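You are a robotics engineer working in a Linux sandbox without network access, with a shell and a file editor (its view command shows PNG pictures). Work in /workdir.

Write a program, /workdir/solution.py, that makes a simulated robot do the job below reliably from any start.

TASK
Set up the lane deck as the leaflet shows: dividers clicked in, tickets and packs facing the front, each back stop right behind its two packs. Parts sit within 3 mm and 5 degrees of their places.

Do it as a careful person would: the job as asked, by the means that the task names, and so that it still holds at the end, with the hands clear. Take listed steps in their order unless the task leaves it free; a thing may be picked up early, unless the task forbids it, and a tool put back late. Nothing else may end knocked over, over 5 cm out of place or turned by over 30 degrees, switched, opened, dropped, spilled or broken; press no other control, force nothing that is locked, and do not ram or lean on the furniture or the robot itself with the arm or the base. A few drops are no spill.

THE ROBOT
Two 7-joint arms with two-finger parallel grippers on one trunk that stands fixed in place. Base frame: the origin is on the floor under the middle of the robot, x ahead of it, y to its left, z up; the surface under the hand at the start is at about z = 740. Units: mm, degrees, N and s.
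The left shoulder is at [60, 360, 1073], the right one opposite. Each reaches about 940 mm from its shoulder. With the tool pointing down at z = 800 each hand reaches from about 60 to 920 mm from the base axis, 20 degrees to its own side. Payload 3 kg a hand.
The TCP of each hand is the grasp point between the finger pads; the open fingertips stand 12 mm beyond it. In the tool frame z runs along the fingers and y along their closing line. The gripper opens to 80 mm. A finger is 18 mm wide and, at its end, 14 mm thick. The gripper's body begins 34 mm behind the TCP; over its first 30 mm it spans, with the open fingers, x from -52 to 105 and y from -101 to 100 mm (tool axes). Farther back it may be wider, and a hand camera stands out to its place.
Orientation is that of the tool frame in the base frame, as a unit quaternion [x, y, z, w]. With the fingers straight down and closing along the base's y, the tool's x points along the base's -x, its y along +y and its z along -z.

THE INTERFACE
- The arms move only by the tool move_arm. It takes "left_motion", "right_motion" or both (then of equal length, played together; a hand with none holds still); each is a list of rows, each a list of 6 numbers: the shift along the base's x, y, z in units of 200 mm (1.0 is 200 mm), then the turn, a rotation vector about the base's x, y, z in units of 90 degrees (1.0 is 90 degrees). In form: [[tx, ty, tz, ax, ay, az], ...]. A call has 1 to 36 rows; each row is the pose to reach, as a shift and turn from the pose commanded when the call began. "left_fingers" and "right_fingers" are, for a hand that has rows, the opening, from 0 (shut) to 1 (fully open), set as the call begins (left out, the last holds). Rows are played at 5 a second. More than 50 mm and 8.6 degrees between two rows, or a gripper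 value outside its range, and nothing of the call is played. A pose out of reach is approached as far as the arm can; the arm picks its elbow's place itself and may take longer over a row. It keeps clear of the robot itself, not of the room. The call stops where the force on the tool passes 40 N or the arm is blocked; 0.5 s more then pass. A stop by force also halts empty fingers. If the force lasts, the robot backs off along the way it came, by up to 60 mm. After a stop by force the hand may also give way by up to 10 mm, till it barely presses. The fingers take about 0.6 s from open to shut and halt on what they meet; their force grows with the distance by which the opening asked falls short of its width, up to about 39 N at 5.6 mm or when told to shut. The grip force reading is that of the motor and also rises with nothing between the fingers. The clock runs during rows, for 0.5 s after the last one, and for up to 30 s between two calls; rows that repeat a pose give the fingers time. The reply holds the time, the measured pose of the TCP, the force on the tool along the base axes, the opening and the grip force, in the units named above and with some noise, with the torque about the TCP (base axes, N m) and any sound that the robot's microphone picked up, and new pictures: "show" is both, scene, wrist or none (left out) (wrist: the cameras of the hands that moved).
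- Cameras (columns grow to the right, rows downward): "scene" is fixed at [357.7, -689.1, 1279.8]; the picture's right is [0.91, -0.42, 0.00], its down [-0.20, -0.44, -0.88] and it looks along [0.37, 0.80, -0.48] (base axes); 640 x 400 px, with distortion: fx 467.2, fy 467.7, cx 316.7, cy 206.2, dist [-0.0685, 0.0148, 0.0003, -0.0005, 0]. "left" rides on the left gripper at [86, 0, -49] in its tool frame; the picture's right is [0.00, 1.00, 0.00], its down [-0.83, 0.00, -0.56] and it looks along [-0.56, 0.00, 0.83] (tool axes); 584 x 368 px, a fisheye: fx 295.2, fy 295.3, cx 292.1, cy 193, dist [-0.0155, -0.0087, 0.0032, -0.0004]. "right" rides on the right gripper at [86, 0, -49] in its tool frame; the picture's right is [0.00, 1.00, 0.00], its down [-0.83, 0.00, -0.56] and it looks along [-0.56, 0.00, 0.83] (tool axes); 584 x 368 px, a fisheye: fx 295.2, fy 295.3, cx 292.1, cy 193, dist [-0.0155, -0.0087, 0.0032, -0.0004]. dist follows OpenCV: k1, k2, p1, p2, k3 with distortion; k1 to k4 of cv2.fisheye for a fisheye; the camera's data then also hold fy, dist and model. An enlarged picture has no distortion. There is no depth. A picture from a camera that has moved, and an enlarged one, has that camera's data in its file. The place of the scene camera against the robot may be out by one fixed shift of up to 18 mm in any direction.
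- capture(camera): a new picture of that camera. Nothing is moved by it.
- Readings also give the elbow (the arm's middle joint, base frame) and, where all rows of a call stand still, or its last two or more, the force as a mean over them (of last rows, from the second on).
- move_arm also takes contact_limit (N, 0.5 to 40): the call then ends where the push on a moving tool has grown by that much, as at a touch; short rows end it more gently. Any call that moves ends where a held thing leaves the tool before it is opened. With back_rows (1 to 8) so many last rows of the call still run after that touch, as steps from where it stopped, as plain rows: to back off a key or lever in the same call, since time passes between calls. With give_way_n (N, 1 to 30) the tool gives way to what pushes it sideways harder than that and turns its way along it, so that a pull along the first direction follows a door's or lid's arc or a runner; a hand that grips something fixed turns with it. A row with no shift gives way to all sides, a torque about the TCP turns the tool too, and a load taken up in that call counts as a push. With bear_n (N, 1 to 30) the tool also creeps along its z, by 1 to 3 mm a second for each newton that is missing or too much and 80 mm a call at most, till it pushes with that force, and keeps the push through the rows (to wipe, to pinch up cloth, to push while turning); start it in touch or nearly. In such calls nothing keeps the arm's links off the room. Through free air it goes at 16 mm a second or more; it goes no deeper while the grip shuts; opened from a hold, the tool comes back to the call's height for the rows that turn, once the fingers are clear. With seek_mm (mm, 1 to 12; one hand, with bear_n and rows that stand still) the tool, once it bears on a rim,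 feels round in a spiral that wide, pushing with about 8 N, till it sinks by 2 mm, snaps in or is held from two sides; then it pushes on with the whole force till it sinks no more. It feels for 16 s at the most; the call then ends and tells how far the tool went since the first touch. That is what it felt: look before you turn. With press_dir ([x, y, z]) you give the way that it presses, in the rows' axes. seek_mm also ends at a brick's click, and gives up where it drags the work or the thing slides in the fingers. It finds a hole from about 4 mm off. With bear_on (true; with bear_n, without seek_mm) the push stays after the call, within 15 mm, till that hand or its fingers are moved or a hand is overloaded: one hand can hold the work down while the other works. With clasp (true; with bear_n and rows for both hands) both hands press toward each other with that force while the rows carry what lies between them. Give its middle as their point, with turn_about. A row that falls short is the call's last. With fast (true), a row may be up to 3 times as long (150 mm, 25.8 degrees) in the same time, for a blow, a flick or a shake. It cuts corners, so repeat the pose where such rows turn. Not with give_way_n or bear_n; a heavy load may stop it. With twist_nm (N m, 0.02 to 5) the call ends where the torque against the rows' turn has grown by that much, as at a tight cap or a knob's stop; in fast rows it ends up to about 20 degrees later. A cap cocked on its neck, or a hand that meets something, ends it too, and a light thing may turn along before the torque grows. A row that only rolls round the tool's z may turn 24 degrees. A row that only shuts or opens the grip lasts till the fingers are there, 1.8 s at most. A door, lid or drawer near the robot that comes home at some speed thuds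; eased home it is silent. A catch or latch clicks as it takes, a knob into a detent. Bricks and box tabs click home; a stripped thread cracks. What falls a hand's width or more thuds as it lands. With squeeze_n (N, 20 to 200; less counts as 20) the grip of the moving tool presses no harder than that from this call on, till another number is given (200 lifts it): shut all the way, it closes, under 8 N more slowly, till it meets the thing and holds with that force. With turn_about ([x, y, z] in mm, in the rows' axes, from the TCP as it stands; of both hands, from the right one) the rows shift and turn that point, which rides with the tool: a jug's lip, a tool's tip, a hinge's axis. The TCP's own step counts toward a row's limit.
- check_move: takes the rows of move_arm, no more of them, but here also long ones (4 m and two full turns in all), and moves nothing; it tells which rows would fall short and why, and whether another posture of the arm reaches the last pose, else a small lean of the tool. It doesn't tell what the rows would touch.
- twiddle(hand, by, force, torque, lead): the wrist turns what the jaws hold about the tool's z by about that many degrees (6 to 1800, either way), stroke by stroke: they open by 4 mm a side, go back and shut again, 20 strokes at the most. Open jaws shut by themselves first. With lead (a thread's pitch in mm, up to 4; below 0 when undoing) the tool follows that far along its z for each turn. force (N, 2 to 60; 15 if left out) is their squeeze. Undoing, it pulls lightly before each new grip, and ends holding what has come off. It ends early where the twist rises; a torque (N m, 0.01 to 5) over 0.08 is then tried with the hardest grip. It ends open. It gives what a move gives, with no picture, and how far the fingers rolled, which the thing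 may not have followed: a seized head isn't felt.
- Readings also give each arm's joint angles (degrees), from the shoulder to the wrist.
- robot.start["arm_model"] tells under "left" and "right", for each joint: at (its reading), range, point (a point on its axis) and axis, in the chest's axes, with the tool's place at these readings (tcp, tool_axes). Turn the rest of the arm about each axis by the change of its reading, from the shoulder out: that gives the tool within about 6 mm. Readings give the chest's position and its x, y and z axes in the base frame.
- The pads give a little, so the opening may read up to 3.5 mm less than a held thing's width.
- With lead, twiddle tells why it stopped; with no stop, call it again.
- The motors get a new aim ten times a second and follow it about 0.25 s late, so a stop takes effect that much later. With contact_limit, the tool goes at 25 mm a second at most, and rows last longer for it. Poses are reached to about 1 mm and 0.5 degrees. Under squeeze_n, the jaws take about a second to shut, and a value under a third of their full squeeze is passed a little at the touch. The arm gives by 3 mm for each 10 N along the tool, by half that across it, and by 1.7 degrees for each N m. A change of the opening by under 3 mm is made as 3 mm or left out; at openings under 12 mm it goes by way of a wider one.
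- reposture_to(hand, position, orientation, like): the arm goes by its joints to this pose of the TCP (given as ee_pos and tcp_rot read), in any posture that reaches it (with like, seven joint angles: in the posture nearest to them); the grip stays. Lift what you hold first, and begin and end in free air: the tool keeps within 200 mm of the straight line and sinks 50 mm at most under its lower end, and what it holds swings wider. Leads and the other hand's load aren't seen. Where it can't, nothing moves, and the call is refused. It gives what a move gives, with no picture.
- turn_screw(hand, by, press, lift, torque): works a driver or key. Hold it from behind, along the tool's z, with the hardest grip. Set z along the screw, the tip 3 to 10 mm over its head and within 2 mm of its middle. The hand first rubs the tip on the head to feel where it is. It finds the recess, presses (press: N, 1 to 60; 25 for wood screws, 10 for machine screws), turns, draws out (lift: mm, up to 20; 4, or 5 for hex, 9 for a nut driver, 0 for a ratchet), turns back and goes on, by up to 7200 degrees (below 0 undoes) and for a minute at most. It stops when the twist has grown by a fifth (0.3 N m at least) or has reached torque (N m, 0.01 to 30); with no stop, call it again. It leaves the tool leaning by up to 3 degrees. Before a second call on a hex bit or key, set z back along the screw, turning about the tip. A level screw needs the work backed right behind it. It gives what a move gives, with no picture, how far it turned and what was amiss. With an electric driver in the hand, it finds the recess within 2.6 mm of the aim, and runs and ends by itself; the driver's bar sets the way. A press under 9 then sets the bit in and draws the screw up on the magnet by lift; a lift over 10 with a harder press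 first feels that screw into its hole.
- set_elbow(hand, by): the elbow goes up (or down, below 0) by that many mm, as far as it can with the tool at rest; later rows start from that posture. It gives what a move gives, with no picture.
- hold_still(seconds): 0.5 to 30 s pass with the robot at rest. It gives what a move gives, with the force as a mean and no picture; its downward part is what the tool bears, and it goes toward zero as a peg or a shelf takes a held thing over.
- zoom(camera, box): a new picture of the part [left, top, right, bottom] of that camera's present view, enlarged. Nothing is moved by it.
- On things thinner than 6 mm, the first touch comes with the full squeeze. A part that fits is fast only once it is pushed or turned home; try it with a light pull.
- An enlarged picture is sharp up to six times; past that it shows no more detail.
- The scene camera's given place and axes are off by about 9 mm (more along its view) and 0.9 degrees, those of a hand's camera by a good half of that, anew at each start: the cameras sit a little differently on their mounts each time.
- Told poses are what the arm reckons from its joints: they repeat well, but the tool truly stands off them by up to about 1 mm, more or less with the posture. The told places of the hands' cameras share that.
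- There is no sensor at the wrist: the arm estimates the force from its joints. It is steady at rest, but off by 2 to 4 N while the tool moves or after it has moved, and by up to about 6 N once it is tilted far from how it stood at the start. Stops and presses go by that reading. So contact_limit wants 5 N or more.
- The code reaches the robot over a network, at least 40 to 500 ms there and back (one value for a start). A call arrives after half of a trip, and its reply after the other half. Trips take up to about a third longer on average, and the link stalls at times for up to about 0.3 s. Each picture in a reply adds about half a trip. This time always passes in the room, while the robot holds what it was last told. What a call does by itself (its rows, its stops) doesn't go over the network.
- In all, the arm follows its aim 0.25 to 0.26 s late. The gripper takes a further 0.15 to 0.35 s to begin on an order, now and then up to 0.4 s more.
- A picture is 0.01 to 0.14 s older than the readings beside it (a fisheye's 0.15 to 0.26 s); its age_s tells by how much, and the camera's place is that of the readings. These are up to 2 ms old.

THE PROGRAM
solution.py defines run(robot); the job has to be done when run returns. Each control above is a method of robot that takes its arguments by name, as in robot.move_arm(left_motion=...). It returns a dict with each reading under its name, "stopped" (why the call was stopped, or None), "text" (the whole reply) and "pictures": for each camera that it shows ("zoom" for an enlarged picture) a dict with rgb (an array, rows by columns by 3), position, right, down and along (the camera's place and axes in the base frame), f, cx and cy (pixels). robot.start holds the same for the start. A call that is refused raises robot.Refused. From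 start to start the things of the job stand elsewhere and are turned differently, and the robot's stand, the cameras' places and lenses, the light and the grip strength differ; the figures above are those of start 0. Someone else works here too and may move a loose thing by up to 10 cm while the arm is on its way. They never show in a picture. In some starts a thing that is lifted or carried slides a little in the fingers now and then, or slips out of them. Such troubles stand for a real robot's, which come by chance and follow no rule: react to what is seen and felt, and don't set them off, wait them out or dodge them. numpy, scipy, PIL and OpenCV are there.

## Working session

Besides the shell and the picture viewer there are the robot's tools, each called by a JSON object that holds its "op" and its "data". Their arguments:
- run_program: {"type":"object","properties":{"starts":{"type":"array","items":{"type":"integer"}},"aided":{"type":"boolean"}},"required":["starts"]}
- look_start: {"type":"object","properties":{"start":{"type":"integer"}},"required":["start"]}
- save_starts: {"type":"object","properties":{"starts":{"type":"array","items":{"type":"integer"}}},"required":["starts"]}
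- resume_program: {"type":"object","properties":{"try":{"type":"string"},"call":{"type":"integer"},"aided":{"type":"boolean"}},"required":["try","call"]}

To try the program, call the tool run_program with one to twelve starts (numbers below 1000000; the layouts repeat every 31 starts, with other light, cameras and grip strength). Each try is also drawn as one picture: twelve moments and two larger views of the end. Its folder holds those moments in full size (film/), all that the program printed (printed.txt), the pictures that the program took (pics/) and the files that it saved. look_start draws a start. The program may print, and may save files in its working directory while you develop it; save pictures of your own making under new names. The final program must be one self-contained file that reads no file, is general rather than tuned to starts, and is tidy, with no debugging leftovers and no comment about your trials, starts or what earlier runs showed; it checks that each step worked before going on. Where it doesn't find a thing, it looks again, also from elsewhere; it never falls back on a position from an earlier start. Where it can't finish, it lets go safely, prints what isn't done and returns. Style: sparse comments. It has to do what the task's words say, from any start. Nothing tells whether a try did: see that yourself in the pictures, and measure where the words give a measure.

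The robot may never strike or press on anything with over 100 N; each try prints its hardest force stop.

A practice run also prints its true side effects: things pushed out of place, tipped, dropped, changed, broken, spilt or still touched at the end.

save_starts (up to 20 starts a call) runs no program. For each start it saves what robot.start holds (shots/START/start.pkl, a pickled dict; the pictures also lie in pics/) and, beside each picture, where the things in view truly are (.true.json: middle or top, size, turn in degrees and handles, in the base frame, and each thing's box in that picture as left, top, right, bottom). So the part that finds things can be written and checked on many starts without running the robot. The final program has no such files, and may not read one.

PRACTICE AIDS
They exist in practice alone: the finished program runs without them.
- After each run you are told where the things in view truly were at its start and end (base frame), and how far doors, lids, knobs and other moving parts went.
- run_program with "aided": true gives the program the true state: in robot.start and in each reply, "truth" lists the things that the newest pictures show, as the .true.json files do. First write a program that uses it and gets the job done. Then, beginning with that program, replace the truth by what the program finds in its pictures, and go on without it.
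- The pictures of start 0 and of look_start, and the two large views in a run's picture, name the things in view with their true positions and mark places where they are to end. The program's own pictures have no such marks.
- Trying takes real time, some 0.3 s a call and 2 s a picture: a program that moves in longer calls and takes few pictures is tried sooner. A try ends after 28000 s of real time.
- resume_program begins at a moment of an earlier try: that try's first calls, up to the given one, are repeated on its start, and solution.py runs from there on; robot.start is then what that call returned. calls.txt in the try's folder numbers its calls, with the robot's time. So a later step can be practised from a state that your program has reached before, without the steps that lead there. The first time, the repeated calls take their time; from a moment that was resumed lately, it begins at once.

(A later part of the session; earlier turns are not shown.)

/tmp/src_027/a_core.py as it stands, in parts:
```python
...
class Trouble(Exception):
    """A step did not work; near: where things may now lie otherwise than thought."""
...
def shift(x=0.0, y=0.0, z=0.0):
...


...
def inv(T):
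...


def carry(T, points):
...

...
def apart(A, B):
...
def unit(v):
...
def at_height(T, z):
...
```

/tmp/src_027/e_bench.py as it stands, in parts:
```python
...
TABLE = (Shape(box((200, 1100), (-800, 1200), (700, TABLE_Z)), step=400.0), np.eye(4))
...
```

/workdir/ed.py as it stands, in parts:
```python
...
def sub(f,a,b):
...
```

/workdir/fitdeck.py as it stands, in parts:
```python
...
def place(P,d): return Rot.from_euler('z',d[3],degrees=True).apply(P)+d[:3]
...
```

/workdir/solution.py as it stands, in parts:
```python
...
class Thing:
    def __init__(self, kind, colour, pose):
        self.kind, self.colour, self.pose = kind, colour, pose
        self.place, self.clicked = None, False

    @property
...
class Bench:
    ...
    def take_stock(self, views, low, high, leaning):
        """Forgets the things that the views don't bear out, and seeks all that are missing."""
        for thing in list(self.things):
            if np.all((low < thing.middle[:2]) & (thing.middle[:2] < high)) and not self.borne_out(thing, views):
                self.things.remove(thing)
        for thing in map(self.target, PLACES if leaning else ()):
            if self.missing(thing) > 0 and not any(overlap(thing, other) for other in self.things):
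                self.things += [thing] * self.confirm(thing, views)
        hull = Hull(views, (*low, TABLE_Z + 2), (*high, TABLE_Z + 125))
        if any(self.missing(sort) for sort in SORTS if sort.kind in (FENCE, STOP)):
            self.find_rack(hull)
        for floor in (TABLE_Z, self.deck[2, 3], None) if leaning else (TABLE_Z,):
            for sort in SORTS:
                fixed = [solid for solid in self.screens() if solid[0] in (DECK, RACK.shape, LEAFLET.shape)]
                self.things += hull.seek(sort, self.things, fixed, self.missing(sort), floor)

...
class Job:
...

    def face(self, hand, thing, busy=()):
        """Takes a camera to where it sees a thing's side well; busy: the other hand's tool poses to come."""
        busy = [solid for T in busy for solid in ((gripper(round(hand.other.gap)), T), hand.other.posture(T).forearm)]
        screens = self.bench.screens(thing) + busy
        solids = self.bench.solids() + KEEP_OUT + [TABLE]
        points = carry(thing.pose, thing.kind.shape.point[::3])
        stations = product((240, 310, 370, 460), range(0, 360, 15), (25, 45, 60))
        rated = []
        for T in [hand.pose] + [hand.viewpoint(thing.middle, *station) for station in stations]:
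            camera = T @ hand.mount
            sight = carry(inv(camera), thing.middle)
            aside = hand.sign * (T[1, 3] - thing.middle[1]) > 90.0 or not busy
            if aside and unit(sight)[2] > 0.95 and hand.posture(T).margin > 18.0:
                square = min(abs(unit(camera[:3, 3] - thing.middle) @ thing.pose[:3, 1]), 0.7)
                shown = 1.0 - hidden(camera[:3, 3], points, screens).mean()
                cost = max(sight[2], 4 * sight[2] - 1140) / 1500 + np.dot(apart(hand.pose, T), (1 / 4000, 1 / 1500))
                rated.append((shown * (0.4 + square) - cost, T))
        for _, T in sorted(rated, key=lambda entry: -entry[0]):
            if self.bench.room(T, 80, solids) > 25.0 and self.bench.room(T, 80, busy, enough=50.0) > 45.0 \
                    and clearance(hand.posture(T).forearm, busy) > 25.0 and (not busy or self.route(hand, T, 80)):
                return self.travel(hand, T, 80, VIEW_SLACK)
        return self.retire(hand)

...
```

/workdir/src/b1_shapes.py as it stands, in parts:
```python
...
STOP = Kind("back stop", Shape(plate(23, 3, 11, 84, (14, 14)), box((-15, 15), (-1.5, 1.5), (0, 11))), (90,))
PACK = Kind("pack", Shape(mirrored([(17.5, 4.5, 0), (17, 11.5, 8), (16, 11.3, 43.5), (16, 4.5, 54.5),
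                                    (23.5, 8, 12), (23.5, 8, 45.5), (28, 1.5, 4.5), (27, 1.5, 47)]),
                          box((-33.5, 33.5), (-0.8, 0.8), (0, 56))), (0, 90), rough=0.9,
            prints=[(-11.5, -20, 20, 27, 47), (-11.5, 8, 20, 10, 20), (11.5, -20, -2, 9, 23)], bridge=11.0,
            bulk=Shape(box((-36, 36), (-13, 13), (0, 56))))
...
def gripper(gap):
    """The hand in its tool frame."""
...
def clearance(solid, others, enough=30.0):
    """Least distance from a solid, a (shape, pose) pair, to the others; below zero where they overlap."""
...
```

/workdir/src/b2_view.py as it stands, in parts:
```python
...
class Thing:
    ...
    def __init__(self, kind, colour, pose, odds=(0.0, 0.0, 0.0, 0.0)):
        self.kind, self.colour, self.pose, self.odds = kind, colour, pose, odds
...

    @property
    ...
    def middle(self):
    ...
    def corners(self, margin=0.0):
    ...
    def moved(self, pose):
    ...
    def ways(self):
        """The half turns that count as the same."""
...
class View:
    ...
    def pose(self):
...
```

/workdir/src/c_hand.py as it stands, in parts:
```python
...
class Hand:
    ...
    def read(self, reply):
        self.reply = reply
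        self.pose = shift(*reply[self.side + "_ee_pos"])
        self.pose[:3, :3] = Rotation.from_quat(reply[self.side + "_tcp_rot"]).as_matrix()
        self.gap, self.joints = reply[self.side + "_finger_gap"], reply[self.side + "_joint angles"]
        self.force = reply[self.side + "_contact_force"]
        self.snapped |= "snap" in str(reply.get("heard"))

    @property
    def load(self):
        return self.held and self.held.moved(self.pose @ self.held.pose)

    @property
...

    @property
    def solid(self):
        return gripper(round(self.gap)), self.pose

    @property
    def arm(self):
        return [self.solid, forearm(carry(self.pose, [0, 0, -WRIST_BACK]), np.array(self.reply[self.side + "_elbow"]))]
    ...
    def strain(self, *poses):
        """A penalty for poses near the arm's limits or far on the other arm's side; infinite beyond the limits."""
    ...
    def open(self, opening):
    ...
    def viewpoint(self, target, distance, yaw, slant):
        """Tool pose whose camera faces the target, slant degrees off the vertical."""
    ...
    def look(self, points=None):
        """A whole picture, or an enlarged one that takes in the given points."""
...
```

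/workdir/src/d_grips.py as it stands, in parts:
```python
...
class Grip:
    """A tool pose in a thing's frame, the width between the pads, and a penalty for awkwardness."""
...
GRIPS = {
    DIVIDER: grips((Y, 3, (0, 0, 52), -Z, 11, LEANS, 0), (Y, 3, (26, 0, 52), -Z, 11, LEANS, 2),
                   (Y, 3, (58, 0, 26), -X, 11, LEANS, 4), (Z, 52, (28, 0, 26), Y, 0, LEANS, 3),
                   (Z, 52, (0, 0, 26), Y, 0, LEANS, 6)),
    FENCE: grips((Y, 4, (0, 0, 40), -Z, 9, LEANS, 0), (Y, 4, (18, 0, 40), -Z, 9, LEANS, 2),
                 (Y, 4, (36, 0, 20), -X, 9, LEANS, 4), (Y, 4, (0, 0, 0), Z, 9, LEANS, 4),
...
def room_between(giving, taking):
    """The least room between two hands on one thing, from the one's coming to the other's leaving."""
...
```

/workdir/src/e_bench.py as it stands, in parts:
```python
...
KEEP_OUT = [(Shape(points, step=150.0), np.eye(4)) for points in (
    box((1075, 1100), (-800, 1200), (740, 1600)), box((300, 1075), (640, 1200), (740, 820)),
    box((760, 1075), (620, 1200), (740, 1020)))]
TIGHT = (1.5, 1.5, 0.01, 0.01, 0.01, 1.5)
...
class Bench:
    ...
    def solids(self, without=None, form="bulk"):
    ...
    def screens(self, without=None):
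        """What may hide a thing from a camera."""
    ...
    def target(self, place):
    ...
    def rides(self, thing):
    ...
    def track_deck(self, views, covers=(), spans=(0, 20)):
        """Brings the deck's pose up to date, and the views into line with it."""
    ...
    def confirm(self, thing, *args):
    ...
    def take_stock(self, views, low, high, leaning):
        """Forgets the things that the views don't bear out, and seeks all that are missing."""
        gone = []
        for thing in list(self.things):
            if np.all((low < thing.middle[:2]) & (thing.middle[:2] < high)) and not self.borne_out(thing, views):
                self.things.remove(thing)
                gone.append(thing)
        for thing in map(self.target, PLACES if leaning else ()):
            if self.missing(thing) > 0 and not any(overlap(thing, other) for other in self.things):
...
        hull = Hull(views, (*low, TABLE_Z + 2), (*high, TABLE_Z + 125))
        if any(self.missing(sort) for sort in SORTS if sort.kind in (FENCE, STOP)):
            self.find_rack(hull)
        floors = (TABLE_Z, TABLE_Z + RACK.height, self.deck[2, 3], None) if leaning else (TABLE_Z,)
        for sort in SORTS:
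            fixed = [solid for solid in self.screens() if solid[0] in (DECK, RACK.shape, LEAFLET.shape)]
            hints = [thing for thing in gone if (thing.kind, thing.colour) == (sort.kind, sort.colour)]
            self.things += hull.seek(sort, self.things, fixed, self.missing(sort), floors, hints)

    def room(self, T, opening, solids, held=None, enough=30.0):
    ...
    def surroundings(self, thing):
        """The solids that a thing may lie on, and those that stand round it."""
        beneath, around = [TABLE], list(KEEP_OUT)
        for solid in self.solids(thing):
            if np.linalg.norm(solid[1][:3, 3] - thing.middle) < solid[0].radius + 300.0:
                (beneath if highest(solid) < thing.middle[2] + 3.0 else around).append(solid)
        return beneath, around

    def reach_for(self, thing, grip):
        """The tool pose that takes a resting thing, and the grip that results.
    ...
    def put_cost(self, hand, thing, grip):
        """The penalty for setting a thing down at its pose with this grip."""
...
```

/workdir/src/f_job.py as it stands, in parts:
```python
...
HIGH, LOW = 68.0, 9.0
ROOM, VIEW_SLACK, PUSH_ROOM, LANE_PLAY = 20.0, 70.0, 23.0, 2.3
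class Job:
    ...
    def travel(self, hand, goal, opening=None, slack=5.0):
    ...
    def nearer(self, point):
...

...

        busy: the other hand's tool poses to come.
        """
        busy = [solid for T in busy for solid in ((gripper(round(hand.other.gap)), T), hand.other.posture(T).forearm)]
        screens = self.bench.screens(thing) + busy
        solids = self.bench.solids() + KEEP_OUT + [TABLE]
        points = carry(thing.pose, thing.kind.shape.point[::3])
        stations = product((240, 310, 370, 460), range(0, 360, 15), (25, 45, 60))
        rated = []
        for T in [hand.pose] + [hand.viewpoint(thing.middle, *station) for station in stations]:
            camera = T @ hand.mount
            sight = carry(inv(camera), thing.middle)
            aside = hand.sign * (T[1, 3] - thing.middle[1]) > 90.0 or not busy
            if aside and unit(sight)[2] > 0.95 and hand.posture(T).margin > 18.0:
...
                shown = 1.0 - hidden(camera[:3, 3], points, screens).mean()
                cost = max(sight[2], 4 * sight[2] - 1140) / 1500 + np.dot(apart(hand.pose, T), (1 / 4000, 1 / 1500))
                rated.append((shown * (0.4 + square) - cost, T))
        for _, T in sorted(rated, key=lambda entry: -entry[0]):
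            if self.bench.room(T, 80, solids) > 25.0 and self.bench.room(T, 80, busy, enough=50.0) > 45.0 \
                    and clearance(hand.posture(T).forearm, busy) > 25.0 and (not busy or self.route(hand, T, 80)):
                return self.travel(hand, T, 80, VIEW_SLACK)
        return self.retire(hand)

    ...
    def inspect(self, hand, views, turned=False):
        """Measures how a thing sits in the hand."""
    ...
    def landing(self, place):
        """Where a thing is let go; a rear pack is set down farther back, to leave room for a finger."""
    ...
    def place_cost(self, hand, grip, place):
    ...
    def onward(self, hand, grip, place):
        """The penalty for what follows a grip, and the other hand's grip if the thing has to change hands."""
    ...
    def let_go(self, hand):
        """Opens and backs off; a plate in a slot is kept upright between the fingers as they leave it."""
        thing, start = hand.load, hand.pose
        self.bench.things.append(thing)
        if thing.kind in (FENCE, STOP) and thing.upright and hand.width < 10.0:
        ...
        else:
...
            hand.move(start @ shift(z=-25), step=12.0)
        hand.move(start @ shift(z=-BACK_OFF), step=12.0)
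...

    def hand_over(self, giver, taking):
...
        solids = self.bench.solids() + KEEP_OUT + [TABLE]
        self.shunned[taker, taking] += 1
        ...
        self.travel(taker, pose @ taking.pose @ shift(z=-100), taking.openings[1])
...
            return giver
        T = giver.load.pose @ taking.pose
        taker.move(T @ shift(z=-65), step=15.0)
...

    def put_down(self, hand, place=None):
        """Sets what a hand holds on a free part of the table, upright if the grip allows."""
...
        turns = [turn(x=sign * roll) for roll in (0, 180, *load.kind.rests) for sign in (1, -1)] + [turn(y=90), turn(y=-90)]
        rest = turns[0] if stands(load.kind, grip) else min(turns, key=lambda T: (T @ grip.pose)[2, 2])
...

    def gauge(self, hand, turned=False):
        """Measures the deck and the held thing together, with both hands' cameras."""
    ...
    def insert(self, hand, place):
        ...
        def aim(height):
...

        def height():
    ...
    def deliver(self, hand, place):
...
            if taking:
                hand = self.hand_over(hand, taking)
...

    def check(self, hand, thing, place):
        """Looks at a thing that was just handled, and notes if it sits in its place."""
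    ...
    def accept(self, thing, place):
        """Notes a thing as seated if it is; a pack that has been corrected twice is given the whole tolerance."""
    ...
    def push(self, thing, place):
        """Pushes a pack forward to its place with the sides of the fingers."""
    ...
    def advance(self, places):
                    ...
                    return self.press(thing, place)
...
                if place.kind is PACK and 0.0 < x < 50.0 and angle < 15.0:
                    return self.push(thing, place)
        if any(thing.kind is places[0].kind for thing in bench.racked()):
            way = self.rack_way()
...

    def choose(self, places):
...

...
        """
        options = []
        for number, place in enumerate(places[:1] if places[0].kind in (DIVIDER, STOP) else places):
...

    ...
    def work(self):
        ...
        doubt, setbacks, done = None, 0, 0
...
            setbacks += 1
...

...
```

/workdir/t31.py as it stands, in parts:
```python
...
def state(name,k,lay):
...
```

```bash
cd /workdir && sed -n 330,640p src/f_job.py; cat exp_drop.py dev_rec.py mk.sh ed.py
```

```text
        bench, hand = self.bench, self.nearer(self.bench.rack.middle)
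        thing = min(bench.racked(), key=lambda part: np.linalg.norm(part.middle - hand.shoulder))
        view = self.examine(thing)
        cost, grip = min(((bench.pick_cost(hand, thing, thing.pose @ grip.pose, grip)[0]
                           + hand.strain(shift(*way) @ thing.pose @ grip.pose), grip)
                          for grip in GRIPS[thing.kind] if grip.cost < 3.0), key=lambda entry: entry[0])
        if cost == np.inf:
            raise Trouble("the rack is out of reach", thing.middle)
        self.grasp(hand, thing, grip, view)
        start = hand.pose
        hand.creep(shift(*way) @ start, limit=10.0)
        way = (hand.pose - start)[:3, 3] * [1, 1, 0]
        for part in bench.racked() + [bench.rack]:
            part.pose = shift(*way) @ part.pose
        self.drawn = self.drawn + way
        self.let_go(hand)

    def let_go(self, hand):
        """Opens and backs off; a plate in a slot is kept upright between the fingers as they leave it."""
        thing, start = hand.load, hand.pose
        self.bench.things.append(thing)
        if thing.kind in (FENCE, STOP) and thing.upright and hand.width < 10.0:
            hand.held = None
            hand.play([start] * 5, opening=hand.width + 3.2, squeeze_n=200)
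            hand.move(start @ shift(z=-25), step=5.0)
        else:
            hand.open(Grip(None, hand.width).release)
            hand.move(start @ shift(z=-25), step=12.0)
        hand.move(start @ shift(z=-BACK_OFF), step=12.0)
        return thing

    def hand_over(self, giver, taking):
        taker, giving = giver.other, Grip(inv(giver.held.pose), giver.width)
        solids = self.bench.solids() + KEEP_OUT + [TABLE]
        self.shunned[taker, taking] += 1
        for rise in range(0, 170, 20):
            pose = shift(z=rise) @ meeting(giver, giving, taking)[1]
            if min(self.bench.room(pose @ giving.pose, 80, solids, giver.held),
                   self.bench.room(pose @ taking.pose, 80, solids)) > 25.0:
                break
        self.travel(giver, pose @ giving.pose)
        self.travel(taker, pose @ taking.pose @ shift(z=-100), taking.openings[1])
        self.inspect(giver, [giver.look(), taker.look()])
        if room_between(Grip(inv(giver.held.pose), giver.width), taking) < 1.0:
            raise Trouble(f"the {giver.held} sits askew in the hand")
        T = giver.load.pose @ taking.pose
        taker.move(T @ shift(z=-65), step=15.0)
        if taker.creep(T) > 3.0 or not self.take(taker, giver.held, taking):
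            taker.move(T @ shift(z=-100), step=15.0)
            raise Trouble(f"the {taker.side} hand missed the {giver.held}")
        giver.open(giving.release + 6)
        giver.move(giver.pose @ shift(z=-100), step=15.0)
        return taker

    def put_down(self, hand, place=None):
        """Sets what a hand holds on a free part of the table, upright if the grip allows."""
        bench, grip, load = self.bench, Grip(inv(hand.held.pose), hand.width), hand.load
        turns = [turn(x=sign * roll) for roll in (0, 180, *load.kind.rests) for sign in (1, -1)] + [turn(y=90), turn(y=-90)]
        rest = turns[0] if stands(load.kind, grip) else min(turns, key=lambda T: (T @ grip.pose)[2, 2])
        spots = [load.moved(shift(x, y) @ turn(z=yaw) @ rest).lowered(TABLE_Z)
                 for x, y, yaw in product(range(440, 700, 40), range(-360, 361, 40), range(0, 360, 45))]
        best, tries = (np.inf, None), 0
        for spot_ in sorted(spots, key=lambda s: np.linalg.norm(s.middle - load.middle) + 200 * hand.strain(s.pose @ grip.pose)):
            T = spot_.pose @ grip.pose
            if hand.strain(T) < 2.0 and clearance(spot_.bulk, bench.solids(), 50.0) > 45.0 \
                    and bench.room(T, grip.release + 10, bench.solids()) > 10.0:
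                cost, tries = self.plan(spot_, place)[0] if place else 0.0, tries + 1
                best = min(best, (min(cost, 99.0), spot_), key=lambda entry: entry[0])
                if cost < 5.0 or tries > 15:
                    break
        if not best[1]:
            raise Trouble(f"there is no room to put the {load} down")
        T = best[1].pose @ grip.pose
        self.travel(hand, shift(z=45) @ T)
        hand.creep(shift(z=-4) @ T, limit=6.0)
        thing = self.let_go(hand)
        thing.pose = best[1].pose

    def gauge(self, hand, turned=False):
        """Measures the deck and the held thing together, with both hands' cameras."""
        load = hand.load
        below = load.moved(at_height(load.pose, self.bench.deck[2, 3]))
        views = [hand.look(), hand.other.look(np.vstack([load.corners(12), below.corners(35)]))]
        self.bench.track_deck(views, [load.solid])
        self.inspect(hand, views, turned)

    def insert(self, hand, place):
        """Brings the held thing to its place; gives False if its grip turns out not to allow that."""
        bench = self.bench

        def aim(height):
            grip = Grip(inv(hand.held.pose), hand.width)
            way = min(self.landing(place).ways(), key=lambda way: bench.put_cost(hand, way, grip))
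            return shift(z=bench.deck[2, 3] + height - way.pose[2, 3]) @ way.pose @ grip.pose

        def height():
            return hand.load.pose[2, 3] - bench.deck[2, 3]

        seat, hand.snapped = place.pose[2, 3], False
        hover = hand.held.moved(aim(LOW + 15) @ hand.held.pose)
        self.travel(hand, aim(HIGH))
        self.face(hand.other, hover, [aim(z) for z in (seat, LOW, HIGH)])
        self.gauge(hand, turned=True)
        if self.place_cost(hand, Grip(inv(hand.held.pose), hand.width), place) == np.inf:
            return False
        self.travel(hand, aim(HIGH))
        if place.kind is PACK:
            hand.creep(aim(HIGH - 10), aim(seat - 2.0), limit=6.0)
            if height() < seat + 4.0:
                return True
        elif hand.creep(aim(HIGH - 10), aim(LOW)) < 3.0:
            for spiral in (3, 3, 5):
                for _ in range(3):
                    self.gauge(hand)
                    distance, angle = apart(hand.pose, aim(LOW))
                    hand.move(aim(LOW), step=5.0)
                    if distance < 1.5 and angle < 1.0:
                        break
                hand.creep(aim(LOW - 3), aim(seat - 1.0))
                if height() > seat + 3.0:
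                    hand.play([hand.pose] * 2, bear_n=8, seek_mm=spiral, press_dir=[0, 0, -1])
                if height() < seat + 5.5:
                    return True
                hand.move(shift(z=LOW - height()) @ hand.pose, step=5.0)
        hand.move(shift(z=HIGH - height()) @ hand.pose, step=10.0)
        raise Trouble(f"the {place} does not go into its place")

    def click(self, hand):
        """Pushes straight down, harder and harder, until a catch is heard to take; then eases off."""
        sunk = 0.0
        while not hand.snapped and np.linalg.norm(hand.force) < 36.0 and sunk < 28.0:
            step = 3.0 if hand.force[2] < 12.0 else 2.0 if hand.force[2] < 24.0 else 1.2
            if hand.play([shift(z=-step) @ hand.pose] * 2):
                return
            sunk += step
        if sunk > 3.0:
            hand.play([shift(z=sunk - 3.0) @ hand.pose] * 2)

    def deliver(self, hand, place):
        for _ in range(4):
            grip = Grip(inv(hand.held.pose), hand.width)
            cost, taking = self.onward(hand, grip, place)
            if taking:
                hand = self.hand_over(hand, taking)
            elif cost >= 10.0:
                break
            elif self.insert(hand, place):
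                if place.kind is DIVIDER:
                    self.click(hand)
                thing = self.let_go(hand)
                thing.clicked = place.kind is DIVIDER and hand.snapped
                return self.check(hand, thing, place)
        self.put_down(hand, place)

    def check(self, hand, thing, place):
        """Looks at a thing that was just handled, and notes if it sits in its place."""
        bench = self.bench
        views = [hand.look(), hand.other.look(thing.corners(35))]
        bench.track_deck(views)
        if not bench.confirm(thing, views, (2.0, 2.0, 1.5, 2.0, 2.0, 2.0), (4, 2.5, 1.5)):
            bench.things.remove(thing)
            raise Trouble(f"the {thing} does not show in its place", thing.middle)
        self.tries[place] += 1
        self.accept(thing, place)

    def accept(self, thing, place):
        """Notes a thing as seated if it is; a pack that has been corrected twice is given the whole tolerance."""
        bench = self.bench
        (x, y, z), angle = bench.offset(thing, place)
        if thing.kind is PACK:
            if abs(z) < 3.5 and thing.pose[2, 2] > np.cos(np.radians(4.0)):
                thing.pose = at_height(thing.stood().pose, bench.deck[2, 3])
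                miss = np.hypot(x, min(abs(y), LANE_PLAY))
                close = miss < 2.9 if self.tries[place] > 2 else miss < 2.6 and x < 1.6
                thing.place = place if close and abs(y) < 5.0 and angle < 4.0 else None
        elif max(abs(x), abs(y), abs(z)) < 2.5 + thing.clicked and angle < 4.0:
            if thing.clicked or thing.kind is not DIVIDER:
                thing.place, thing.pose = place, bench.target(place).pose
        return thing.place is place

    def poke(self, thing, place, poses, opening):
        """Brings the better placed hand, empty, above the first of its choice of tool poses."""
        bench = self.bench
        solids = bench.solids(thing) + KEEP_OUT
        options = [(hand.strain(T, shift(z=BACK_OFF) @ T) + apart(hand.pose, T)[0] / 200, hand, T)
                   for hand, T in product(self.hands, poses) if bench.room(T, opening, solids) > 0.5]
        cost, hand, T = min(options, key=lambda entry: entry[0], default=(np.inf, None, None))
        if cost == np.inf:
            raise Trouble(f"no hand can get at the {thing}", thing.middle)
        self.travel(hand, shift(z=BACK_OFF) @ T, opening)
        self.face(hand.other, thing, [T, hand.pose])
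        return hand, T

    def press(self, thing, place):
        """Clicks in a divider that stands in its groove."""
        top = self.bench.target(place).pose @ shift(z=DIVIDER.height + TIP)
        hand, T = self.poke(thing, place, [top @ tool((0, 0, 0), yaw) for yaw in (90, -90)], 0)
        hand.snapped = False
        hand.creep(shift(z=20) @ T, shift(z=-2) @ T)
        if hand.pose[2, 3] - T[2, 3] < 6.0:
            self.click(hand)
        # One that takes the hardest push twice without a sound had clicked already.
        thing.clicked = hand.snapped or self.tries[place] > 1 and hand.pose[2, 3] - T[2, 3] < 3.0
        hand.move(shift(z=BACK_OFF) @ T, step=15.0)
        self.check(hand, thing, place)

    def push(self, thing, place):
        """Pushes a pack forward to its place with the sides of the fingers."""
        bench = self.bench
        end = place.pose[:3, 3] + [PACK.bulk.corners[:, 1].max() + 9.0, 0.0, 26.0]
        touch = end + bench.offset(thing, place)[0] * [1.0, 0.7, 0.0]
        hand, T = self.poke(thing, place, [bench.deck @ tool(touch + 7.0 * X, 0.0)], 22)
        if hand.creep(shift(z=35) @ T, T) < 3.0:
            hand.creep(bench.deck @ tool(touch, 0.0), bench.deck @ tool(end, 0.0), limit=9.0)
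            thing.pose = bench.deck @ shift(*(carry(inv(bench.deck), hand.pose[:3, 3]) - end) * X) @ place.pose
        back = shift(*5.0 * bench.deck[:3, 0]) @ hand.pose
        hand.move(back, at_height(back, T[2, 3] + BACK_OFF), step=12.0)
        self.check(hand, thing, place)

    # ---- the whole

    def advance(self, places):
        """Does one more thing towards filling the open places of a step."""
        bench = self.bench
        for hand in self.hands:
            if hand.held:
                fitting = [place for place in places if (place.kind, place.colour) == (hand.held.kind, hand.held.colour)]
                return self.deliver(hand, fitting[0]) if fitting else self.put_down(hand)
        for place in places:
            for thing in bench.stock(place):
                (x, y, z), angle = bench.offset(thing, place)
                if thing.place or abs(y) > 5.0 or abs(z) > 4.0:
                    continue
                if place.kind is DIVIDER and abs(x) < 3.0 and angle < 4.0:
                    return self.press(thing, place)
                if self.accept(thing, place):
                    return None
                if place.kind is PACK and 0.0 < x < 50.0 and angle < 15.0:
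                    return self.push(thing, place)
        if any(thing.kind is places[0].kind for thing in bench.racked()):
            way = self.rack_way()
            if way is not None:
                return self.slide_rack(way)
        thing, place = self.choose(places)
        return self.deliver(self.pick(thing, place), place)

    def choose(self, places):
        """The easiest thing to place next; lying things go first, and stops from the far end of the rack."""
        options = []
        for number, place in enumerate(places[:1] if places[0].kind in (DIVIDER, STOP) else places):
            for thing in self.bench.stock(place):
                if not thing.place:
                    urge = 25.0 * (not thing.upright) + 0.1 * thing.middle[0] * (thing.kind is STOP)
                    options.append((min(self.plan(thing, place)[0], 99.0) + 0.5 * number - urge, thing, place))
        if not options:
            raise Trouble(f"the {places[0]} is not to be found", self.bench.deck[:3, 3])
        return min(options, key=lambda entry: entry[0])[1:]

    def open_places(self):
        for step in STEPS:
            places = [place for place in step if not self.bench.seated(place)]
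            if places:
                return places
        return []

    def work(self):
        self.begin()
        self.survey()
        doubt, setbacks, done = None, 0, 0
        while setbacks < 9:
            setbacks += 1
            try:
                if doubt is not None and not any(hand.held for hand in self.hands):
                    point, doubt = doubt, None
                    self.search(point)
                if not self.open_places():
                    return
                self.advance(self.open_places())
            except (Trouble, self.robot.Refused) as trouble:
                print(trouble)
                doubt = getattr(trouble, "near", None) if doubt is None else doubt
            count = sum(map(self.bench.seated, PLACES))
            if count > done:
                done, setbacks, self.shunned = count, 0, Counter()

    def finish(self):
        for hand in self.hands:
            try:
                if hand.held:
                    self.put_down(hand)
                self.travel(hand, hand.home, 80)
            except (Trouble, self.robot.Refused) as trouble:
                print(trouble)


def run(robot):
    job = Job(robot)
    try:
        job.work()
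    except (Trouble, robot.Refused) as trouble:
        print(trouble)
    job.finish()
    left = [str(place) for place in PLACES if not job.bench.seated(place)]
    print("Not in place: " + ", ".join(left) if left else "The lane deck is set up.")
import random as _rnd, zlib as _zl
_DROP=dict(rng=None,left=None,done=Counter())
DROP_P={'divider':0.25,'price fence':0.4,'pack':0.3,'back stop':0.5}
_pick0=Job.pick
def _dpick(self,thing,place):
    if _DROP['rng'] is None: _DROP['rng']=_rnd.Random(_zl.crc32(self.robot.start['pictures']['left']['rgb'].tobytes())+DROP_SEED)
    rng=_DROP['rng']; _DROP['left']=None
    hand=_pick0(self,thing,place)
    if not _DROP['done'][place] and rng.random()<DROP_P[place.kind.name]:
        _DROP['done'][place]+=1
        _DROP['left']=rng.uniform(0.0,1.15)*np.linalg.norm((self.landing(place).middle-hand.load.middle)[:2])
        _DROP['goal']=self.landing(place).middle
    return hand
Job.pick=_dpick
_play1=Hand.play
def _dplay(self,poses,opening=None,**o):
    if _DROP['left'] is not None and self.held and 'insert' in STACK:
        far=[np.linalg.norm((carry(T@self.held.pose,self.held.kind.shape.middle)-_DROP['goal'])[:2]) for T in poses]
        k=next((i for i,d in enumerate(far) if d<max(_DROP['left'],12)),None)
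        if k is not None:
            _DROP['left']=None
            if k>0: _play1(self,poses[:k],opening,**o)
            _p('DROP',_fmt(self.load))
            held,self.held=self.held,None
            _play1(self,poses[k:k+3],opening=self.width+14,squeeze_n=200)
            _play1(self,[self.pose]*4,opening=0); self.held=held
            return _play1(self,[self.pose])
    return _play1(self,poses,opening,**o)
Hand.play=_dplay
DROP_SEED=0


import pickle as _pk, time as _tm, traceback as _tb
np.set_printoptions(suppress=True, linewidth=190, precision=1)
REC=[]; STACK=[]; J=[None]; CALLS=[0]; STATES={}
def _p(*a): print('  '*len(STACK)+' '.join(str(x) for x in a),flush=True)
def _ser(t): return (t.kind.name,t.colour,t.pose.copy(),PLACES.index(t.place) if t.place else None,t.clicked,t.odds) if t else None
def _state():
    b=J[0].bench
    return dict(deck=None if b.deck is None else b.deck.copy(),rack=_ser(b.rack),leaflet=_ser(b.leaflet),things=[_ser(t) for t in b.things],held=[_ser(h.held) for h in J[0].hands],skew=[h.skew.copy() for h in J[0].hands],drawn=J[0].drawn)
_look=Hand.look
def _rlook(self,points=None):
    v=_look(self,points); v.n=len(REC)
    pic=dict(v.picture); pic['rgb']=cv2.imencode('.png',pic['rgb'])[1]
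    REC.append(dict(tag='/'.join(STACK),side=self.side,pic=pic,poses=[(h.pose.copy(),h.gap) for h in (self,self.other)],state=_state(),truth=TRUTH[0]))
    return v
Hand.look=_rlook
def _fmt(x):
    if isinstance(x,Hand): return x.side
    if isinstance(x,Thing): return f'<{x} {x.middle} h{heading(x.pose[:,0]):.0f} u{x.pose[2,2]:.2f}>'
    if isinstance(x,Grip): return f'grip(w{x.width} at{x.pose[:3,3]} in{x.pose[:3,2]})'
    if isinstance(x,np.ndarray): return str(x if x.ndim==1 else x[:3,3])
    if isinstance(x,(list,tuple)) and x and isinstance(x[0],View): return 'views'+str([getattr(v,'n',-1) for v in x])
    if isinstance(x,View): return ''
    return str(x)[:40] if not isinstance(x,list) else ''
def _wrap(cls,name,show=True,after=None,before=None):
    f=getattr(cls,name)
    def g(self,*a,**k):
        if show: _p(name,*map(_fmt,a),f't={max(h.reply["time_s"] for h in J[0].hands):.0f}')
        memo=before(self,*a,**k) if before else None
        STACK.append(name)
        try:
            r=f(self,*a,**k)
            if after: after(self,r,memo,*a,**k)
            return r
        finally: STACK.pop()
    setattr(cls,name,g)
TRUTH=[None]
def _terr(t,h=None):
    c=[x for x in TRUTH[0] or [] if t.kind.name.split()[-1] in x['name']]
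    if not c: return ''
    x=min(c,key=lambda x:np.linalg.norm(x['centre']-t.middle))
    return f"ERR {t.middle-x['centre']} y{(heading(t.pose[:,0])-90*(t.kind is DIVIDER)-x['yaw']+90)%180-90:.1f} tilt{x['tilt']}"
def _d(A,B): T=inv(A)@B; return np.r_[T[:3,3],rotvec(T)]
_fit=fit; LAST=[0]
def fit(*a,**k):
    r=_fit(*a,**k); LAST[0]=r[1]; return r
_bf=best_fit; BF=[0]
def best_fit(*a,**k):
    r=_bf(*a,**k); BF[0]=r[1]; return r
_reg=register
def register(views,*a,**k):
    r=_reg(views,*a,**k); LAST.append(round(r[1],2)); return r
for n in 'begin pick slide_rack hand_over put_down insert press push search grasp'.split(): _wrap(Job,n)
def _stock(s,r,m,*a,**k):
    for t in s.things:
        if not t.place: _p(_fmt(t))
    _p('rack',_fmt(s.rack),'missing',[str(x) for x in SORTS if s.missing(x)],'seated',sum(bool(t.place) for t in s.things))
_wrap(Bench,'take_stock',after=_stock)
_wrap(Job,'survey'); _wrap(Job,'examine',False); _wrap(Job,'gauge',False)
_wrap(Job,'click',False,lambda s,r,m,h:_p('click',h.snapped))
_wrap(Job,'check',False,lambda s,r,m,h,t,p:_p('CHECK',t,*np.round(np.r_[s.bench.offset(t,p)],1),'seated' if t.place else 'NOT SEATED'))
_wrap(Job,'inspect',False,lambda s,r,m,h,v,*a,**k:_p('inspect',_fmt(v),_d(m,h.held.pose),round(BF[0],2),_terr(h.load,h)),lambda s,h,*a,**k:h.held.pose.copy())
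_wrap(Bench,'confirm',False,lambda s,r,m,t,v,*a,**k:(not r or 'take_stock' not in STACK) and _p('confirm',t,_fmt(v),r,_d(m,t.pose),round(BF[0],2),_terr(t)),lambda s,t,*a,**k:t.pose.copy())
_wrap(Bench,'track_deck',False,lambda s,r,m,v,*a,**k:_p('deck',_d(m,s.deck)[[0,1,5]],LAST[-1],[round(float(np.linalg.norm(x.nudge[:3])),1) for x in v]),lambda s,*a,**k:s.deck.copy())
_play=Hand.play
def _rplay(self,poses,opening=None,**o):
    try: return _play(self,poses,opening,**o)
    finally:
        r=self.reply
        if r['stopped'] or r.get('heard') or ('press' in STACK and 'click' in STACK) or (apart(self.pose,poses[-1])[0]>2.5 and 'click' not in STACK and 'let_go' not in STACK):
            _p('~',self.side,(r['stopped'] or '')[:70],r.get('heard',''),'short',round(apart(self.pose,poses[-1])[0],1),'F',r[self.side+'_contact_force'],'gap',self.gap,*[v[:110] for k,v in r.items() if 'out of reach' in k])
Hand.play=_rplay
_wrap(Hand,'unwind'); _wrap(Hand,'lift_elbow',False,lambda s,r,m:abs(m[2])>15 and (abs(m[2])>45 or abs(s.joints[2])>20) and _p('elbow',s.side,m[:3],s.joints[:3]),lambda s:s.joints)
_init=Job.__init__
class _Rob:
    def __init__(s,r): s._r=r
    def __getattr__(s,n):
        f=getattr(s._r,n)
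        if n in('capture','zoom','move_arm'):
            def g(**k):
                r=f(**k)
                if r.get('truth') and n!='move_arm': TRUTH[0]=r['truth']
                return r
            return g
        return f
def _rinit(self,robot): _init(self,_Rob(robot)); J[0]=self
Job.__init__=_rinit
_run=run
def run(robot):
    t0=_tm.time()
    try: (globals().get('dev') or _run)(robot)
    except Exception: print(_tb.format_exc())
    _pk.dump(REC,open('rec.pkl','wb'))
    print('real',round(_tm.time()-t0),'sim',max(h.reply['time_s'] for h in J[0].hands),'looks',len(REC))
#!/bin/bash
cd /workdir; cat src/*.py dev_rec.py ${1:-exp.py} > solution.py; python3 -m py_compile solution.py
A,SH,V,S,H,G,B,J=['/workdir/src/'+x+'.py' for x in 'a_core b1_shapes b2_view b3_search c_hand d_grips e_bench f_job'.split()]
def sub(f,a,b):
    s=open(f).read(); assert s.count(a)==1,(f,a,s.count(a)); open(f,'w').write(s.replace(a,b))
def between(f,a,b,new):
    s=open(f).read(); assert s.count(a)==1,(f,a); i=s.index(a); j=s.index(b,i) if b else len(s); open(f,'w').write(s[:i]+new+s[j:])
```

```bash
cd /workdir && cat > /tmp/e1.py <<'EOF'
from ed import *
sub(J,'''    def face(self, hand, thing, busy=()):
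        """Takes a camera to where it sees a thing's side well; busy: the other hand's tool poses to come."""
''','''    def face(self, hand, thing, busy=(), sides=(-1, 1)):
        """Takes a camera to where it sees a side of a thing well (-1: its front).

        busy: the other hand's tool poses to come.
        """
''')
sub(J,'''                square = min(abs(unit(camera[:3, 3] - thing.middle) @ thing.pose[:3, 1]), 0.7)
''','''                square = min(np.multiply(sides, unit(camera[:3, 3] - thing.middle) @ thing.pose[:3, 1]).max(), 0.7)
''')
sub(J,'''        seat, hand.snapped = place.pose[2, 3], False
        hover = hand.held.moved(aim(LOW + 15) @ hand.held.pose)
        self.travel(hand, aim(HIGH))
        self.face(hand.other, hover, [aim(z) for z in (seat, LOW, HIGH)])
        self.gauge(hand, turned=True)
        if self.place_cost(hand, Grip(inv(hand.held.pose), hand.width), place) == np.inf:
            return False
        self.travel(hand, aim(HIGH))
''','''        seat, hand.snapped = place.pose[2, 3], False
        for looks_left in (3, 2, 1, 0):
            self.travel(hand, aim(HIGH))
            settled = hand.held.sure or not looks_left
            if settled:
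                self.face(hand.other, hand.held.moved(aim(LOW + 15) @ hand.held.pose),
                          [aim(z) for z in (seat, LOW, HIGH)])
            else:
                self.face(hand.other, hand.load, [hand.pose], sides=(-1,))
            self.gauge(hand, turned=True)
            if self.place_cost(hand, hand.grip, place) == np.inf:
                return False
            if settled and apart(hand.pose, aim(HIGH))[1] < 90.0:
                break
        self.travel(hand, aim(HIGH))
''')
sub(J,'''            grip = Grip(inv(hand.held.pose), hand.width)
            way = min(self.landing(place).ways(), key=lambda way: bench.put_cost(hand, way, grip))
            return shift(z=bench.deck[2, 3] + height - way.pose[2, 3]) @ way.pose @ grip.pose
''','''            way = min(self.landing(place).ways(), key=lambda way: bench.put_cost(hand, way, hand.grip))
            return at_height(way.pose, bench.deck[2, 3] + height) @ hand.grip.pose
''')
sub(H,'''    @property
    def solid(self):
        return gripper''','''    @property
    def grip(self):
        return Grip(inv(self.held.pose), self.width)

    @property
    def solid(self):
        return gripper''')
sub(J,'''        taker, giving = giver.other, Grip(inv(giver.held.pose), giver.width)
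''','''        """Gives the hand that holds the thing afterwards: the giver's, if the grip turns out not to allow this."""
        taker, giving = giver.other, giver.grip
''')
sub(J,'''        self.inspect(giver, [giver.look(), taker.look()])
        if room_between(Grip(inv(giver.held.pose), giver.width), taking) < 1.0:
            raise Trouble(f"the {giver.held} sits askew in the hand")
''','''        self.inspect(giver, [giver.look(), taker.look()], turned=True)
        if apart(giver.grip.pose, giving.pose)[1] > 90.0 or room_between(giver.grip, taking) < 1.0:
            return giver
''')
sub(J,'''        bench, grip, load = self.bench, Grip(inv(hand.held.pose), hand.width), hand.load
''','''        bench, grip, load = self.bench, hand.grip, hand.load
''')
sub(J,'''        for _ in range(4):
            grip = Grip(inv(hand.held.pose), hand.width)
            cost, taking = self.onward(hand, grip, place)
''','''        for _ in range(6):
            cost, taking = self.onward(hand, hand.grip, place)
''')
sub(J,'''            hand.open(Grip(None, hand.width).release)
''','''            hand.open(hand.grip.release)
''')
sub(B,'''                self.things += [thing] * self.confirm(thing, views)
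''','''                self.things += [thing] * self.confirm(thing, views, TIGHT, (6, 4, 2), (0,), fit_any_way)
''')
sub(J,'''                if self.accept(thing, place):
                    return None
                if place.kind is PACK and 0.0 < x < 50.0 and angle < 15.0:
                    return self.push(thing, place)
''','''                if not thing.checked and -3.0 < x < (50.0 if place.kind is PACK else 3.0) and angle < 15.0:
                    return self.review(thing, place)
                if place.kind is PACK and 0.0 < x < 50.0 and angle < 15.0:
                    return self.push(thing, place)
''')
sub(J,'''    def check(self, hand, thing, place):
        """Looks at a thing that was just handled, and notes if it sits in its place."""
        bench = self.bench
        views = [hand.look(), hand.other.look(thing.corners(35))]
        bench.track_deck(views)
        if not bench.confirm(thing, views, (2.0, 2.0, 1.5, 2.0, 2.0, 2.0), (4, 2.5, 1.5)):
            bench.things.remove(thing)
            raise Trouble(f"the {thing} does not show in its place", thing.middle)
        self.tries[place] += 1
        self.accept(thing, place)
''','''    def check(self, hand, thing, place):
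        """Looks at a thing that was just handled, and notes if it sits in its place."""
        bench = self.bench
        views = [hand.look(), hand.other.look(thing.corners(35))]
        bench.track_deck(views)
        if not bench.confirm(thing, views, (2.0, 2.0, 1.5, 2.0, 2.0, 2.0), (4, 2.5, 1.5), (0,),
                             fit if thing.sure else fit_any_way):
            bench.things.remove(thing)
            raise Trouble(f"the {thing} does not show in its place", thing.middle)
        self.tries[place] += 1
        thing.checked = True
        self.accept(thing, place)

    def review(self, thing, place):
        """Takes a close look at a thing that was found about in its place."""
        hand = self.nearer(thing.middle)
        T = hand.viewpoint(thing.middle, 250, -40 * hand.sign, 35)
        self.travel(hand, T, 80, VIEW_SLACK)
        self.face(hand.other, thing, [T], sides=(-1, 1) if thing.sure else (-1,))
        self.check(hand, thing, place)
''')
sub(V,'''        self.place, self.clicked = None, False
''','''        self.place, self.clicked, self.checked = None, False, False
''')
sub(J,'''                thing.place, thing.pose = place, bench.target(place).pose
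        return thing.place is place
''','''                thing.place, thing.pose = place, bench.target(place).pose
''')
sub(J,'''        """The easiest thing to place next; lying things go first, and stops from the far end of the rack."""
''','''        """The easiest thing to place next.

        Strays on the deck go first, then lying things; stops are taken from the far end of the rack.
        """
''')
sub(J,'''                    urge = 25.0 * (not thing.upright) + 0.1 * thing.middle[0] * (thing.kind is STOP)
''','''                    urge = 200.0 * self.bench.rides(thing) + 25.0 * (not thing.upright) \\
                        + 0.1 * thing.middle[0] * (thing.kind is STOP)
''')
sub(J,'while setbacks < 9:','while setbacks < 14:')
EOF
python3 /tmp/e1.py 2>&1 || (cp /tmp/e1.py . && python3 e1.py); grep -n "Grip(inv" src/*.py; cat t31.py; sed -n 1,60p dry.py
```

```text
src/c_hand.py:70:        return Grip(inv(self.held.pose), self.width)
from t10 import *
import t32
def state(name,k,lay):
    job=setup(lay)[0]; r,S=t32.searches(name); b,V,new,T,dt=t32.replay(r,*S[k][1:]); job.bench=b; return job,new
if __name__=='__main__':
  for name,k,lay in (('027_start33',2,2),('027_start39',0,8),('027_start41',0,10),('027_start38',5,7)):
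    job,new=state(name,k,lay); b=job.bench
    for t in new:
        place=[p for p in job.open_places() if (p.kind,p.colour)==(t.kind,t.colour)][0]
        t0=time.time(); c,h,g=job.plan(t,place); dt=time.time()-t0
        print(name,t,t.middle,t.pose[:3,2],t.odds,round(c,1),f'{dt:.1f}s',h and (h.side,g.width,g.pose[:3,3],g.pose[:3,2],b.reach_for(t,g)[1].cost,b.pick_cost(h,t,*b.reach_for(t,g))))
        if not h:
            t0=time.time(); p=job.drag_plan(t); print('   drag',p and (round(p[0],1),p[1].side,p[2][:3,3],p[2][:3,2],p[3]),f'{time.time()-t0:.0f}s')
# dry run of the motion logic with perfect sight
from t10 import *
import off,traceback
class Dry(FR):
    def __init__(s,st):
        s.start=st; s.state={k:v for k,v in st.items() if k!='pictures'}; s.state.update(stopped=None,time_s=0.); s.job=None; s.notes=[]; s.calls=0
    def move_arm(s,**k):
        s.calls+=1
        for h in s.job.hands:
            rows=k.get(h.side+'_motion')
            if not rows: continue
            assert 1<=len(rows)<=36
            if k.get(h.side+'_fingers') is not None:
                g=80*k[h.side+'_fingers']; s.state[h.side+'_finger_gap']=g if g>0 else s.width
            prev=h.pose; gap=round(s.state[h.side+'_finger_gap'])
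            for r in rows:
                T=turn(*np.array(r[3:])*90)@h.pose; T[:3,3]=h.pose[:3,3]+200*np.array(r[:3])
                d,a=apart(prev,T)
                if d>50 or a>8.6: raise s.Refused(f'row {d:.0f} {a:.1f}')
                prev=T; p=h.posture(T)
                if p.margin<-6: s.notes.append(('margin',round(p.spare),round(p.swivel),round(p.bend),round(p.roll),*STACK))
                if d>0.1:
                    c=clearance((gripper(gap),T),h.other.arm,20)
                    if c<3: s.notes.append(('hands',round(c),*STACK))
                    c=clearance((gripper(gap),T),s.job.bench.solids()+KEEP_OUT,5)
                    if c<-1 and not {'grasp','let_go','push','press','slide_rack'}&set(STACK): s.notes.append(('touch',round(c),*STACK))
                    if h.held:
                        c=clearance((h.held.kind.bulk,T@h.held.pose),[x for x in s.job.bench.solids() if x[0] not in(DECK,RACK.shape)]+KEEP_OUT,5)
                        if c<-2.5 and 'slide_rack' not in STACK: s.notes.append(('load',round(c),*STACK))
            s.state['time_s']+=0.7+0.2*len(rows)
            s.state[h.side+'_ee_pos']=T[:3,3]; s.state[h.side+'_tcp_rot']=Rotation.from_matrix(T[:3,:3]).as_quat()
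            F=p.forearm[1]; s.state[h.side+'_elbow']=carry(F,[0,0,400])
        return dict(s.state)
STACK=[]; LOG=[]
def wrap_(name):
    f=getattr(Job,name)
    def g(self,*a,**k):
        STACK.append(name)
        if name in('hand_over','put_down','slide_rack','retire','press','search') and (name!='retire' or apart(a[0].pose,a[0].home)[0]>20): LOG.append(name[0].upper() if name!='search' else '?')
        try: return f(self,*a,**k)
        finally: STACK.pop()
    setattr(Job,name,g)
for n in 'grasp let_go push press hand_over put_down slide_rack insert face travel retire search pick'.split(): wrap_(n)
Hand.look=lambda s,p=None:None
Bench.confirm=lambda s,*a:True
Bench.track_deck=lambda s,*a,**k:None
Job.inspect=lambda s,*a,**k:None
Job.click=lambda s,h:setattr(h,'snapped',True)
_take=Job.take
def take(s,h,t,g): s.robot.width=g.width; r=_take(s,h,t,g); s.robot.width=0; return r
Job.take=take
def begin(s):
    for h in s.hands:
        s.retire(h.other); s.tour(h,s.bench.deck[:3,3],DECK_VIEWS)
def survey(s,leaning=False):
    for h in s.hands:
        s.retire(h.other); s.tour(h,(690,s.bench.deck[1,3]+260*h.sign,760),ROUND_VIEWS)
Job.begin=begin; Job.survey=survey; Bench.take_stock=lambda s,*a,**k:None
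_T=Trouble.__init__
def _ti(s,text,near=None):
```

```bash
cd /workdir && cat > t33.py <<'EOF'
from t31 import *
job,new=state('027_start38',5,7); b=job.bench
D=inv(b.deck)
for t in b.things:
    if b.rides(t): print(t,bool(t.place),carry(D,t.middle),(D@t.pose)[:3,:3].T.round(2).tolist() if not t.place else '')
for t in new:
    ben,ar=b.surroundings(t)
    for g in GRIPS[t.kind]:
        if (t.pose@g.pose)[2,2]<-0.65:
            T,tk=b.reach_for(t,g)
            rooms=[round(clearance((gripper(round(g.release)),T),[s],8),1) for s in ar]
            if min(rooms)>-4: print(t,g.width,g.pose[:3,3],g.pose[:3,2],round(tk.cost,1),min(rooms),round(b.room(T,g.release,ben,enough=0),1),[round(h.strain(T),1) for h in job.hands])
EOF
python3 t33.py; sed -n 60,90p dry.py
```

```text
divider True [   0.  -120.    15.5] 
divider True [ -0.  -40.   15.5] 
divider True [-0.  40.  15.5] 
divider True [ -0.  120.   15.5] 
violet price fence True [-68. -80.  10.] 
orange price fence True [-68.   0.  10.] 
green price fence True [-68.  80.  10.] 
violet pack True [-46.14 -78.97  28.  ] 
orange pack True [-45.02  -0.88  28.  ] 
orange pack True [-19.17  -0.67  28.  ] 
violet pack True [-17.81 -80.08  28.  ] 
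green pack False [-54.09  80.46  30.5 ] [[-0.01, -1.0, -0.0], [0.93, -0.01, 0.36], [-0.36, 0.0, 0.93]]
green pack False [-20.21  70.47  28.81] [[-0.65, 0.02, 0.76], [0.76, 0.01, 0.65], [0.0, 1.0, -0.02]]
green pack 72 [ 0.   -6.   45.61] [ 0.   -0.5  -0.87] 6.7 -3.6 0 [np.float64(0.8), np.float64(1.4)]
green pack 72 [ 0.   -6.   45.61] [ 0.   -0.5  -0.87] 6.7 -3.6 0 [np.float64(0.1), np.float64(1.3)]
green pack 72 [-0.    1.   57.73] [ 0.   -0.5  -0.87] 10.8 -3.2 0 [np.float64(0.8), np.float64(1.4)]
green pack 72 [-0.    1.   57.73] [ 0.   -0.5  -0.87] 10.8 -3.2 0 [np.float64(0.1), np.float64(1.3)]
green pack 56 [-14.   3.  28.] [ 0. -1.  0.] 53.0 -0.2 0 [np.float64(1.6), np.float64(inf)]
green pack 72 [ 0.  3. 22.] [ 0. -1.  0.] 55.0 4.8 0 [np.float64(1.8), np.float64(inf)]
green pack 72 [ 0.  3. 22.] [ 0. -1.  0.] 55.0 4.8 0 [np.float64(0.0), np.float64(inf)]
def _ti(s,text,near=None):
    _T(s,text,near)
    f=sys._getframe(1); L=f.f_locals
    if 'goal' in L:
        h=L['hand']; b=L['self'].bench; so=b.solids()+KEEP_OUT+[TABLE]
        d=lambda T:(T[:3,3].round(),T[:3,2].round(2),round(b.room(T,L['width'],so,h.held)),round(b.room(T,L['width'],h.other.arm,h.held)),round(clearance(h.posture(T).forearm,h.other.arm+[b.leaflet.solid])),round(h.posture(T).margin))
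        print('  ',STACK,str(h.held),L['width'],'start',*d(h.pose),'goal',*d(L['goal']),'other',h.other.pose[:3,3].round())
Trouble.__init__=_ti
def make(n):
    job,m=setup(n); r=Dry(job.robot.start); r.job=job; job.robot=r; r.width=0
    for h in job.hands: h.robot=r
    return job
def go(n,job):
    r=job.robot; t0=time.time(); LOG.clear()
    try: job.work(); job.finish()
    except Exception: traceback.print_exc()
    print(n,'seated',sum(map(job.bench.seated,PLACES)),''.join(LOG),f"sim {r.state['time_s']:.0f} calls {r.calls} cpu {time.time()-t0:.0f}",list({x[:1]+x[-2:]:x for x in r.notes}.values())[:4],flush=True)
if __name__=='__main__':
    for n in map(int,sys.argv[1:]) if sys.argv[1:] else range(31): go(n,make(n))
```

```bash
cd /workdir && cat > e1.py <<'EOF'
from ed import *
sub(B,'''        beneath, around = [TABLE], list(KEEP_OUT)
        for solid in self.solids(thing):
            if np.linalg.norm(solid[1][:3, 3] - thing.middle) < solid[0].radius + 300.0:
                (beneath''','''        beneath, around = [TABLE], list(KEEP_OUT)
        for solid, exact in zip(self.solids(thing), self.screens(thing)):
            if np.linalg.norm(solid[1][:3, 3] - thing.middle) < solid[0].radius + 300.0:
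                if not thing.upright or thing.pose[2, 2] < 0.99:
                    solid = exact
                (beneath'''.replace("if not thing.upright or thing.pose[2, 2] < 0.99:\n                    solid = exact","solid = exact if thing.pose[2, 2] < 0.99 else solid"))
EOF
python3 e1.py; sed -n '/def surroundings/,/return beneath/p' src/e_bench.py; python3 t31.py
```

```text
    def surroundings(self, thing):
        """The solids that a thing may lie on, and those that stand round it."""
        beneath, around = [TABLE], list(KEEP_OUT)
        for solid, exact in zip(self.solids(thing), self.screens(thing)):
            if np.linalg.norm(solid[1][:3, 3] - thing.middle) < solid[0].radius + 300.0:
                solid = exact if thing.pose[2, 2] < 0.99 else solid
                (beneath if highest(solid) < thing.middle[2] + 3.0 else around).append(solid)
        return beneath, around
027_start33 orange price fence [766.32 287.65 758.  ] [ 1.   -0.07  0.  ] [ 0.  -0.6 -0.6 -0.6] 50.9 0.6s ('left', 40, array([22.,  0., 20.]), array([0.5 , 0.87, 0.  ]), np.float64(8.833333333333334), (np.float64(10.876821692481878), 68))
027_start39 violet price fence [695.8  227.46 742.  ] [-1.  0. -0.] [ 0.  -0.6 -0.6 -0. ] inf 0.3s None
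   drag (np.float64(7.0), 'left', array([693.19, 231.98, 758.85]), array([ 0.17, -0.3 , -0.94]), array([-43.33,  24.96,   0.  ])) 4s
027_start41 divider [672.92  59.77 769.33] [-0.   -1.    0.01] [ 0.   -0.19 -0.54 -0.51] 21.2 7.6s ('left', 52, array([28., -0., 26.]), array([-0.26, -0.97,  0.  ]), np.float64(6.318965517241379), (np.float64(6.448125094277099), 80))
027_start38 green pack [567.63 189.96 797.59] [-0.36  0.    0.93] [ 0.  -0.6 -0.6 -0.6] 19.3 1.1s ('right', 26, array([-0., -0., 58.]), array([ 0.,  0., -1.]), np.float64(7.333333333333333), (np.float64(9.277737547442335), 54))
027_start38 green pack [601.47 179.82 795.91] [ 0.01  1.   -0.02] [ 0.  -0.6 -0.6 -0.6] inf 0.6s None
   drag (np.float64(8.0), 'left', array([601.47, 179.82, 827.91]), array([ 0.,  0., -1.]), array([43.41, 24.82,  0.  ])) 4s
```

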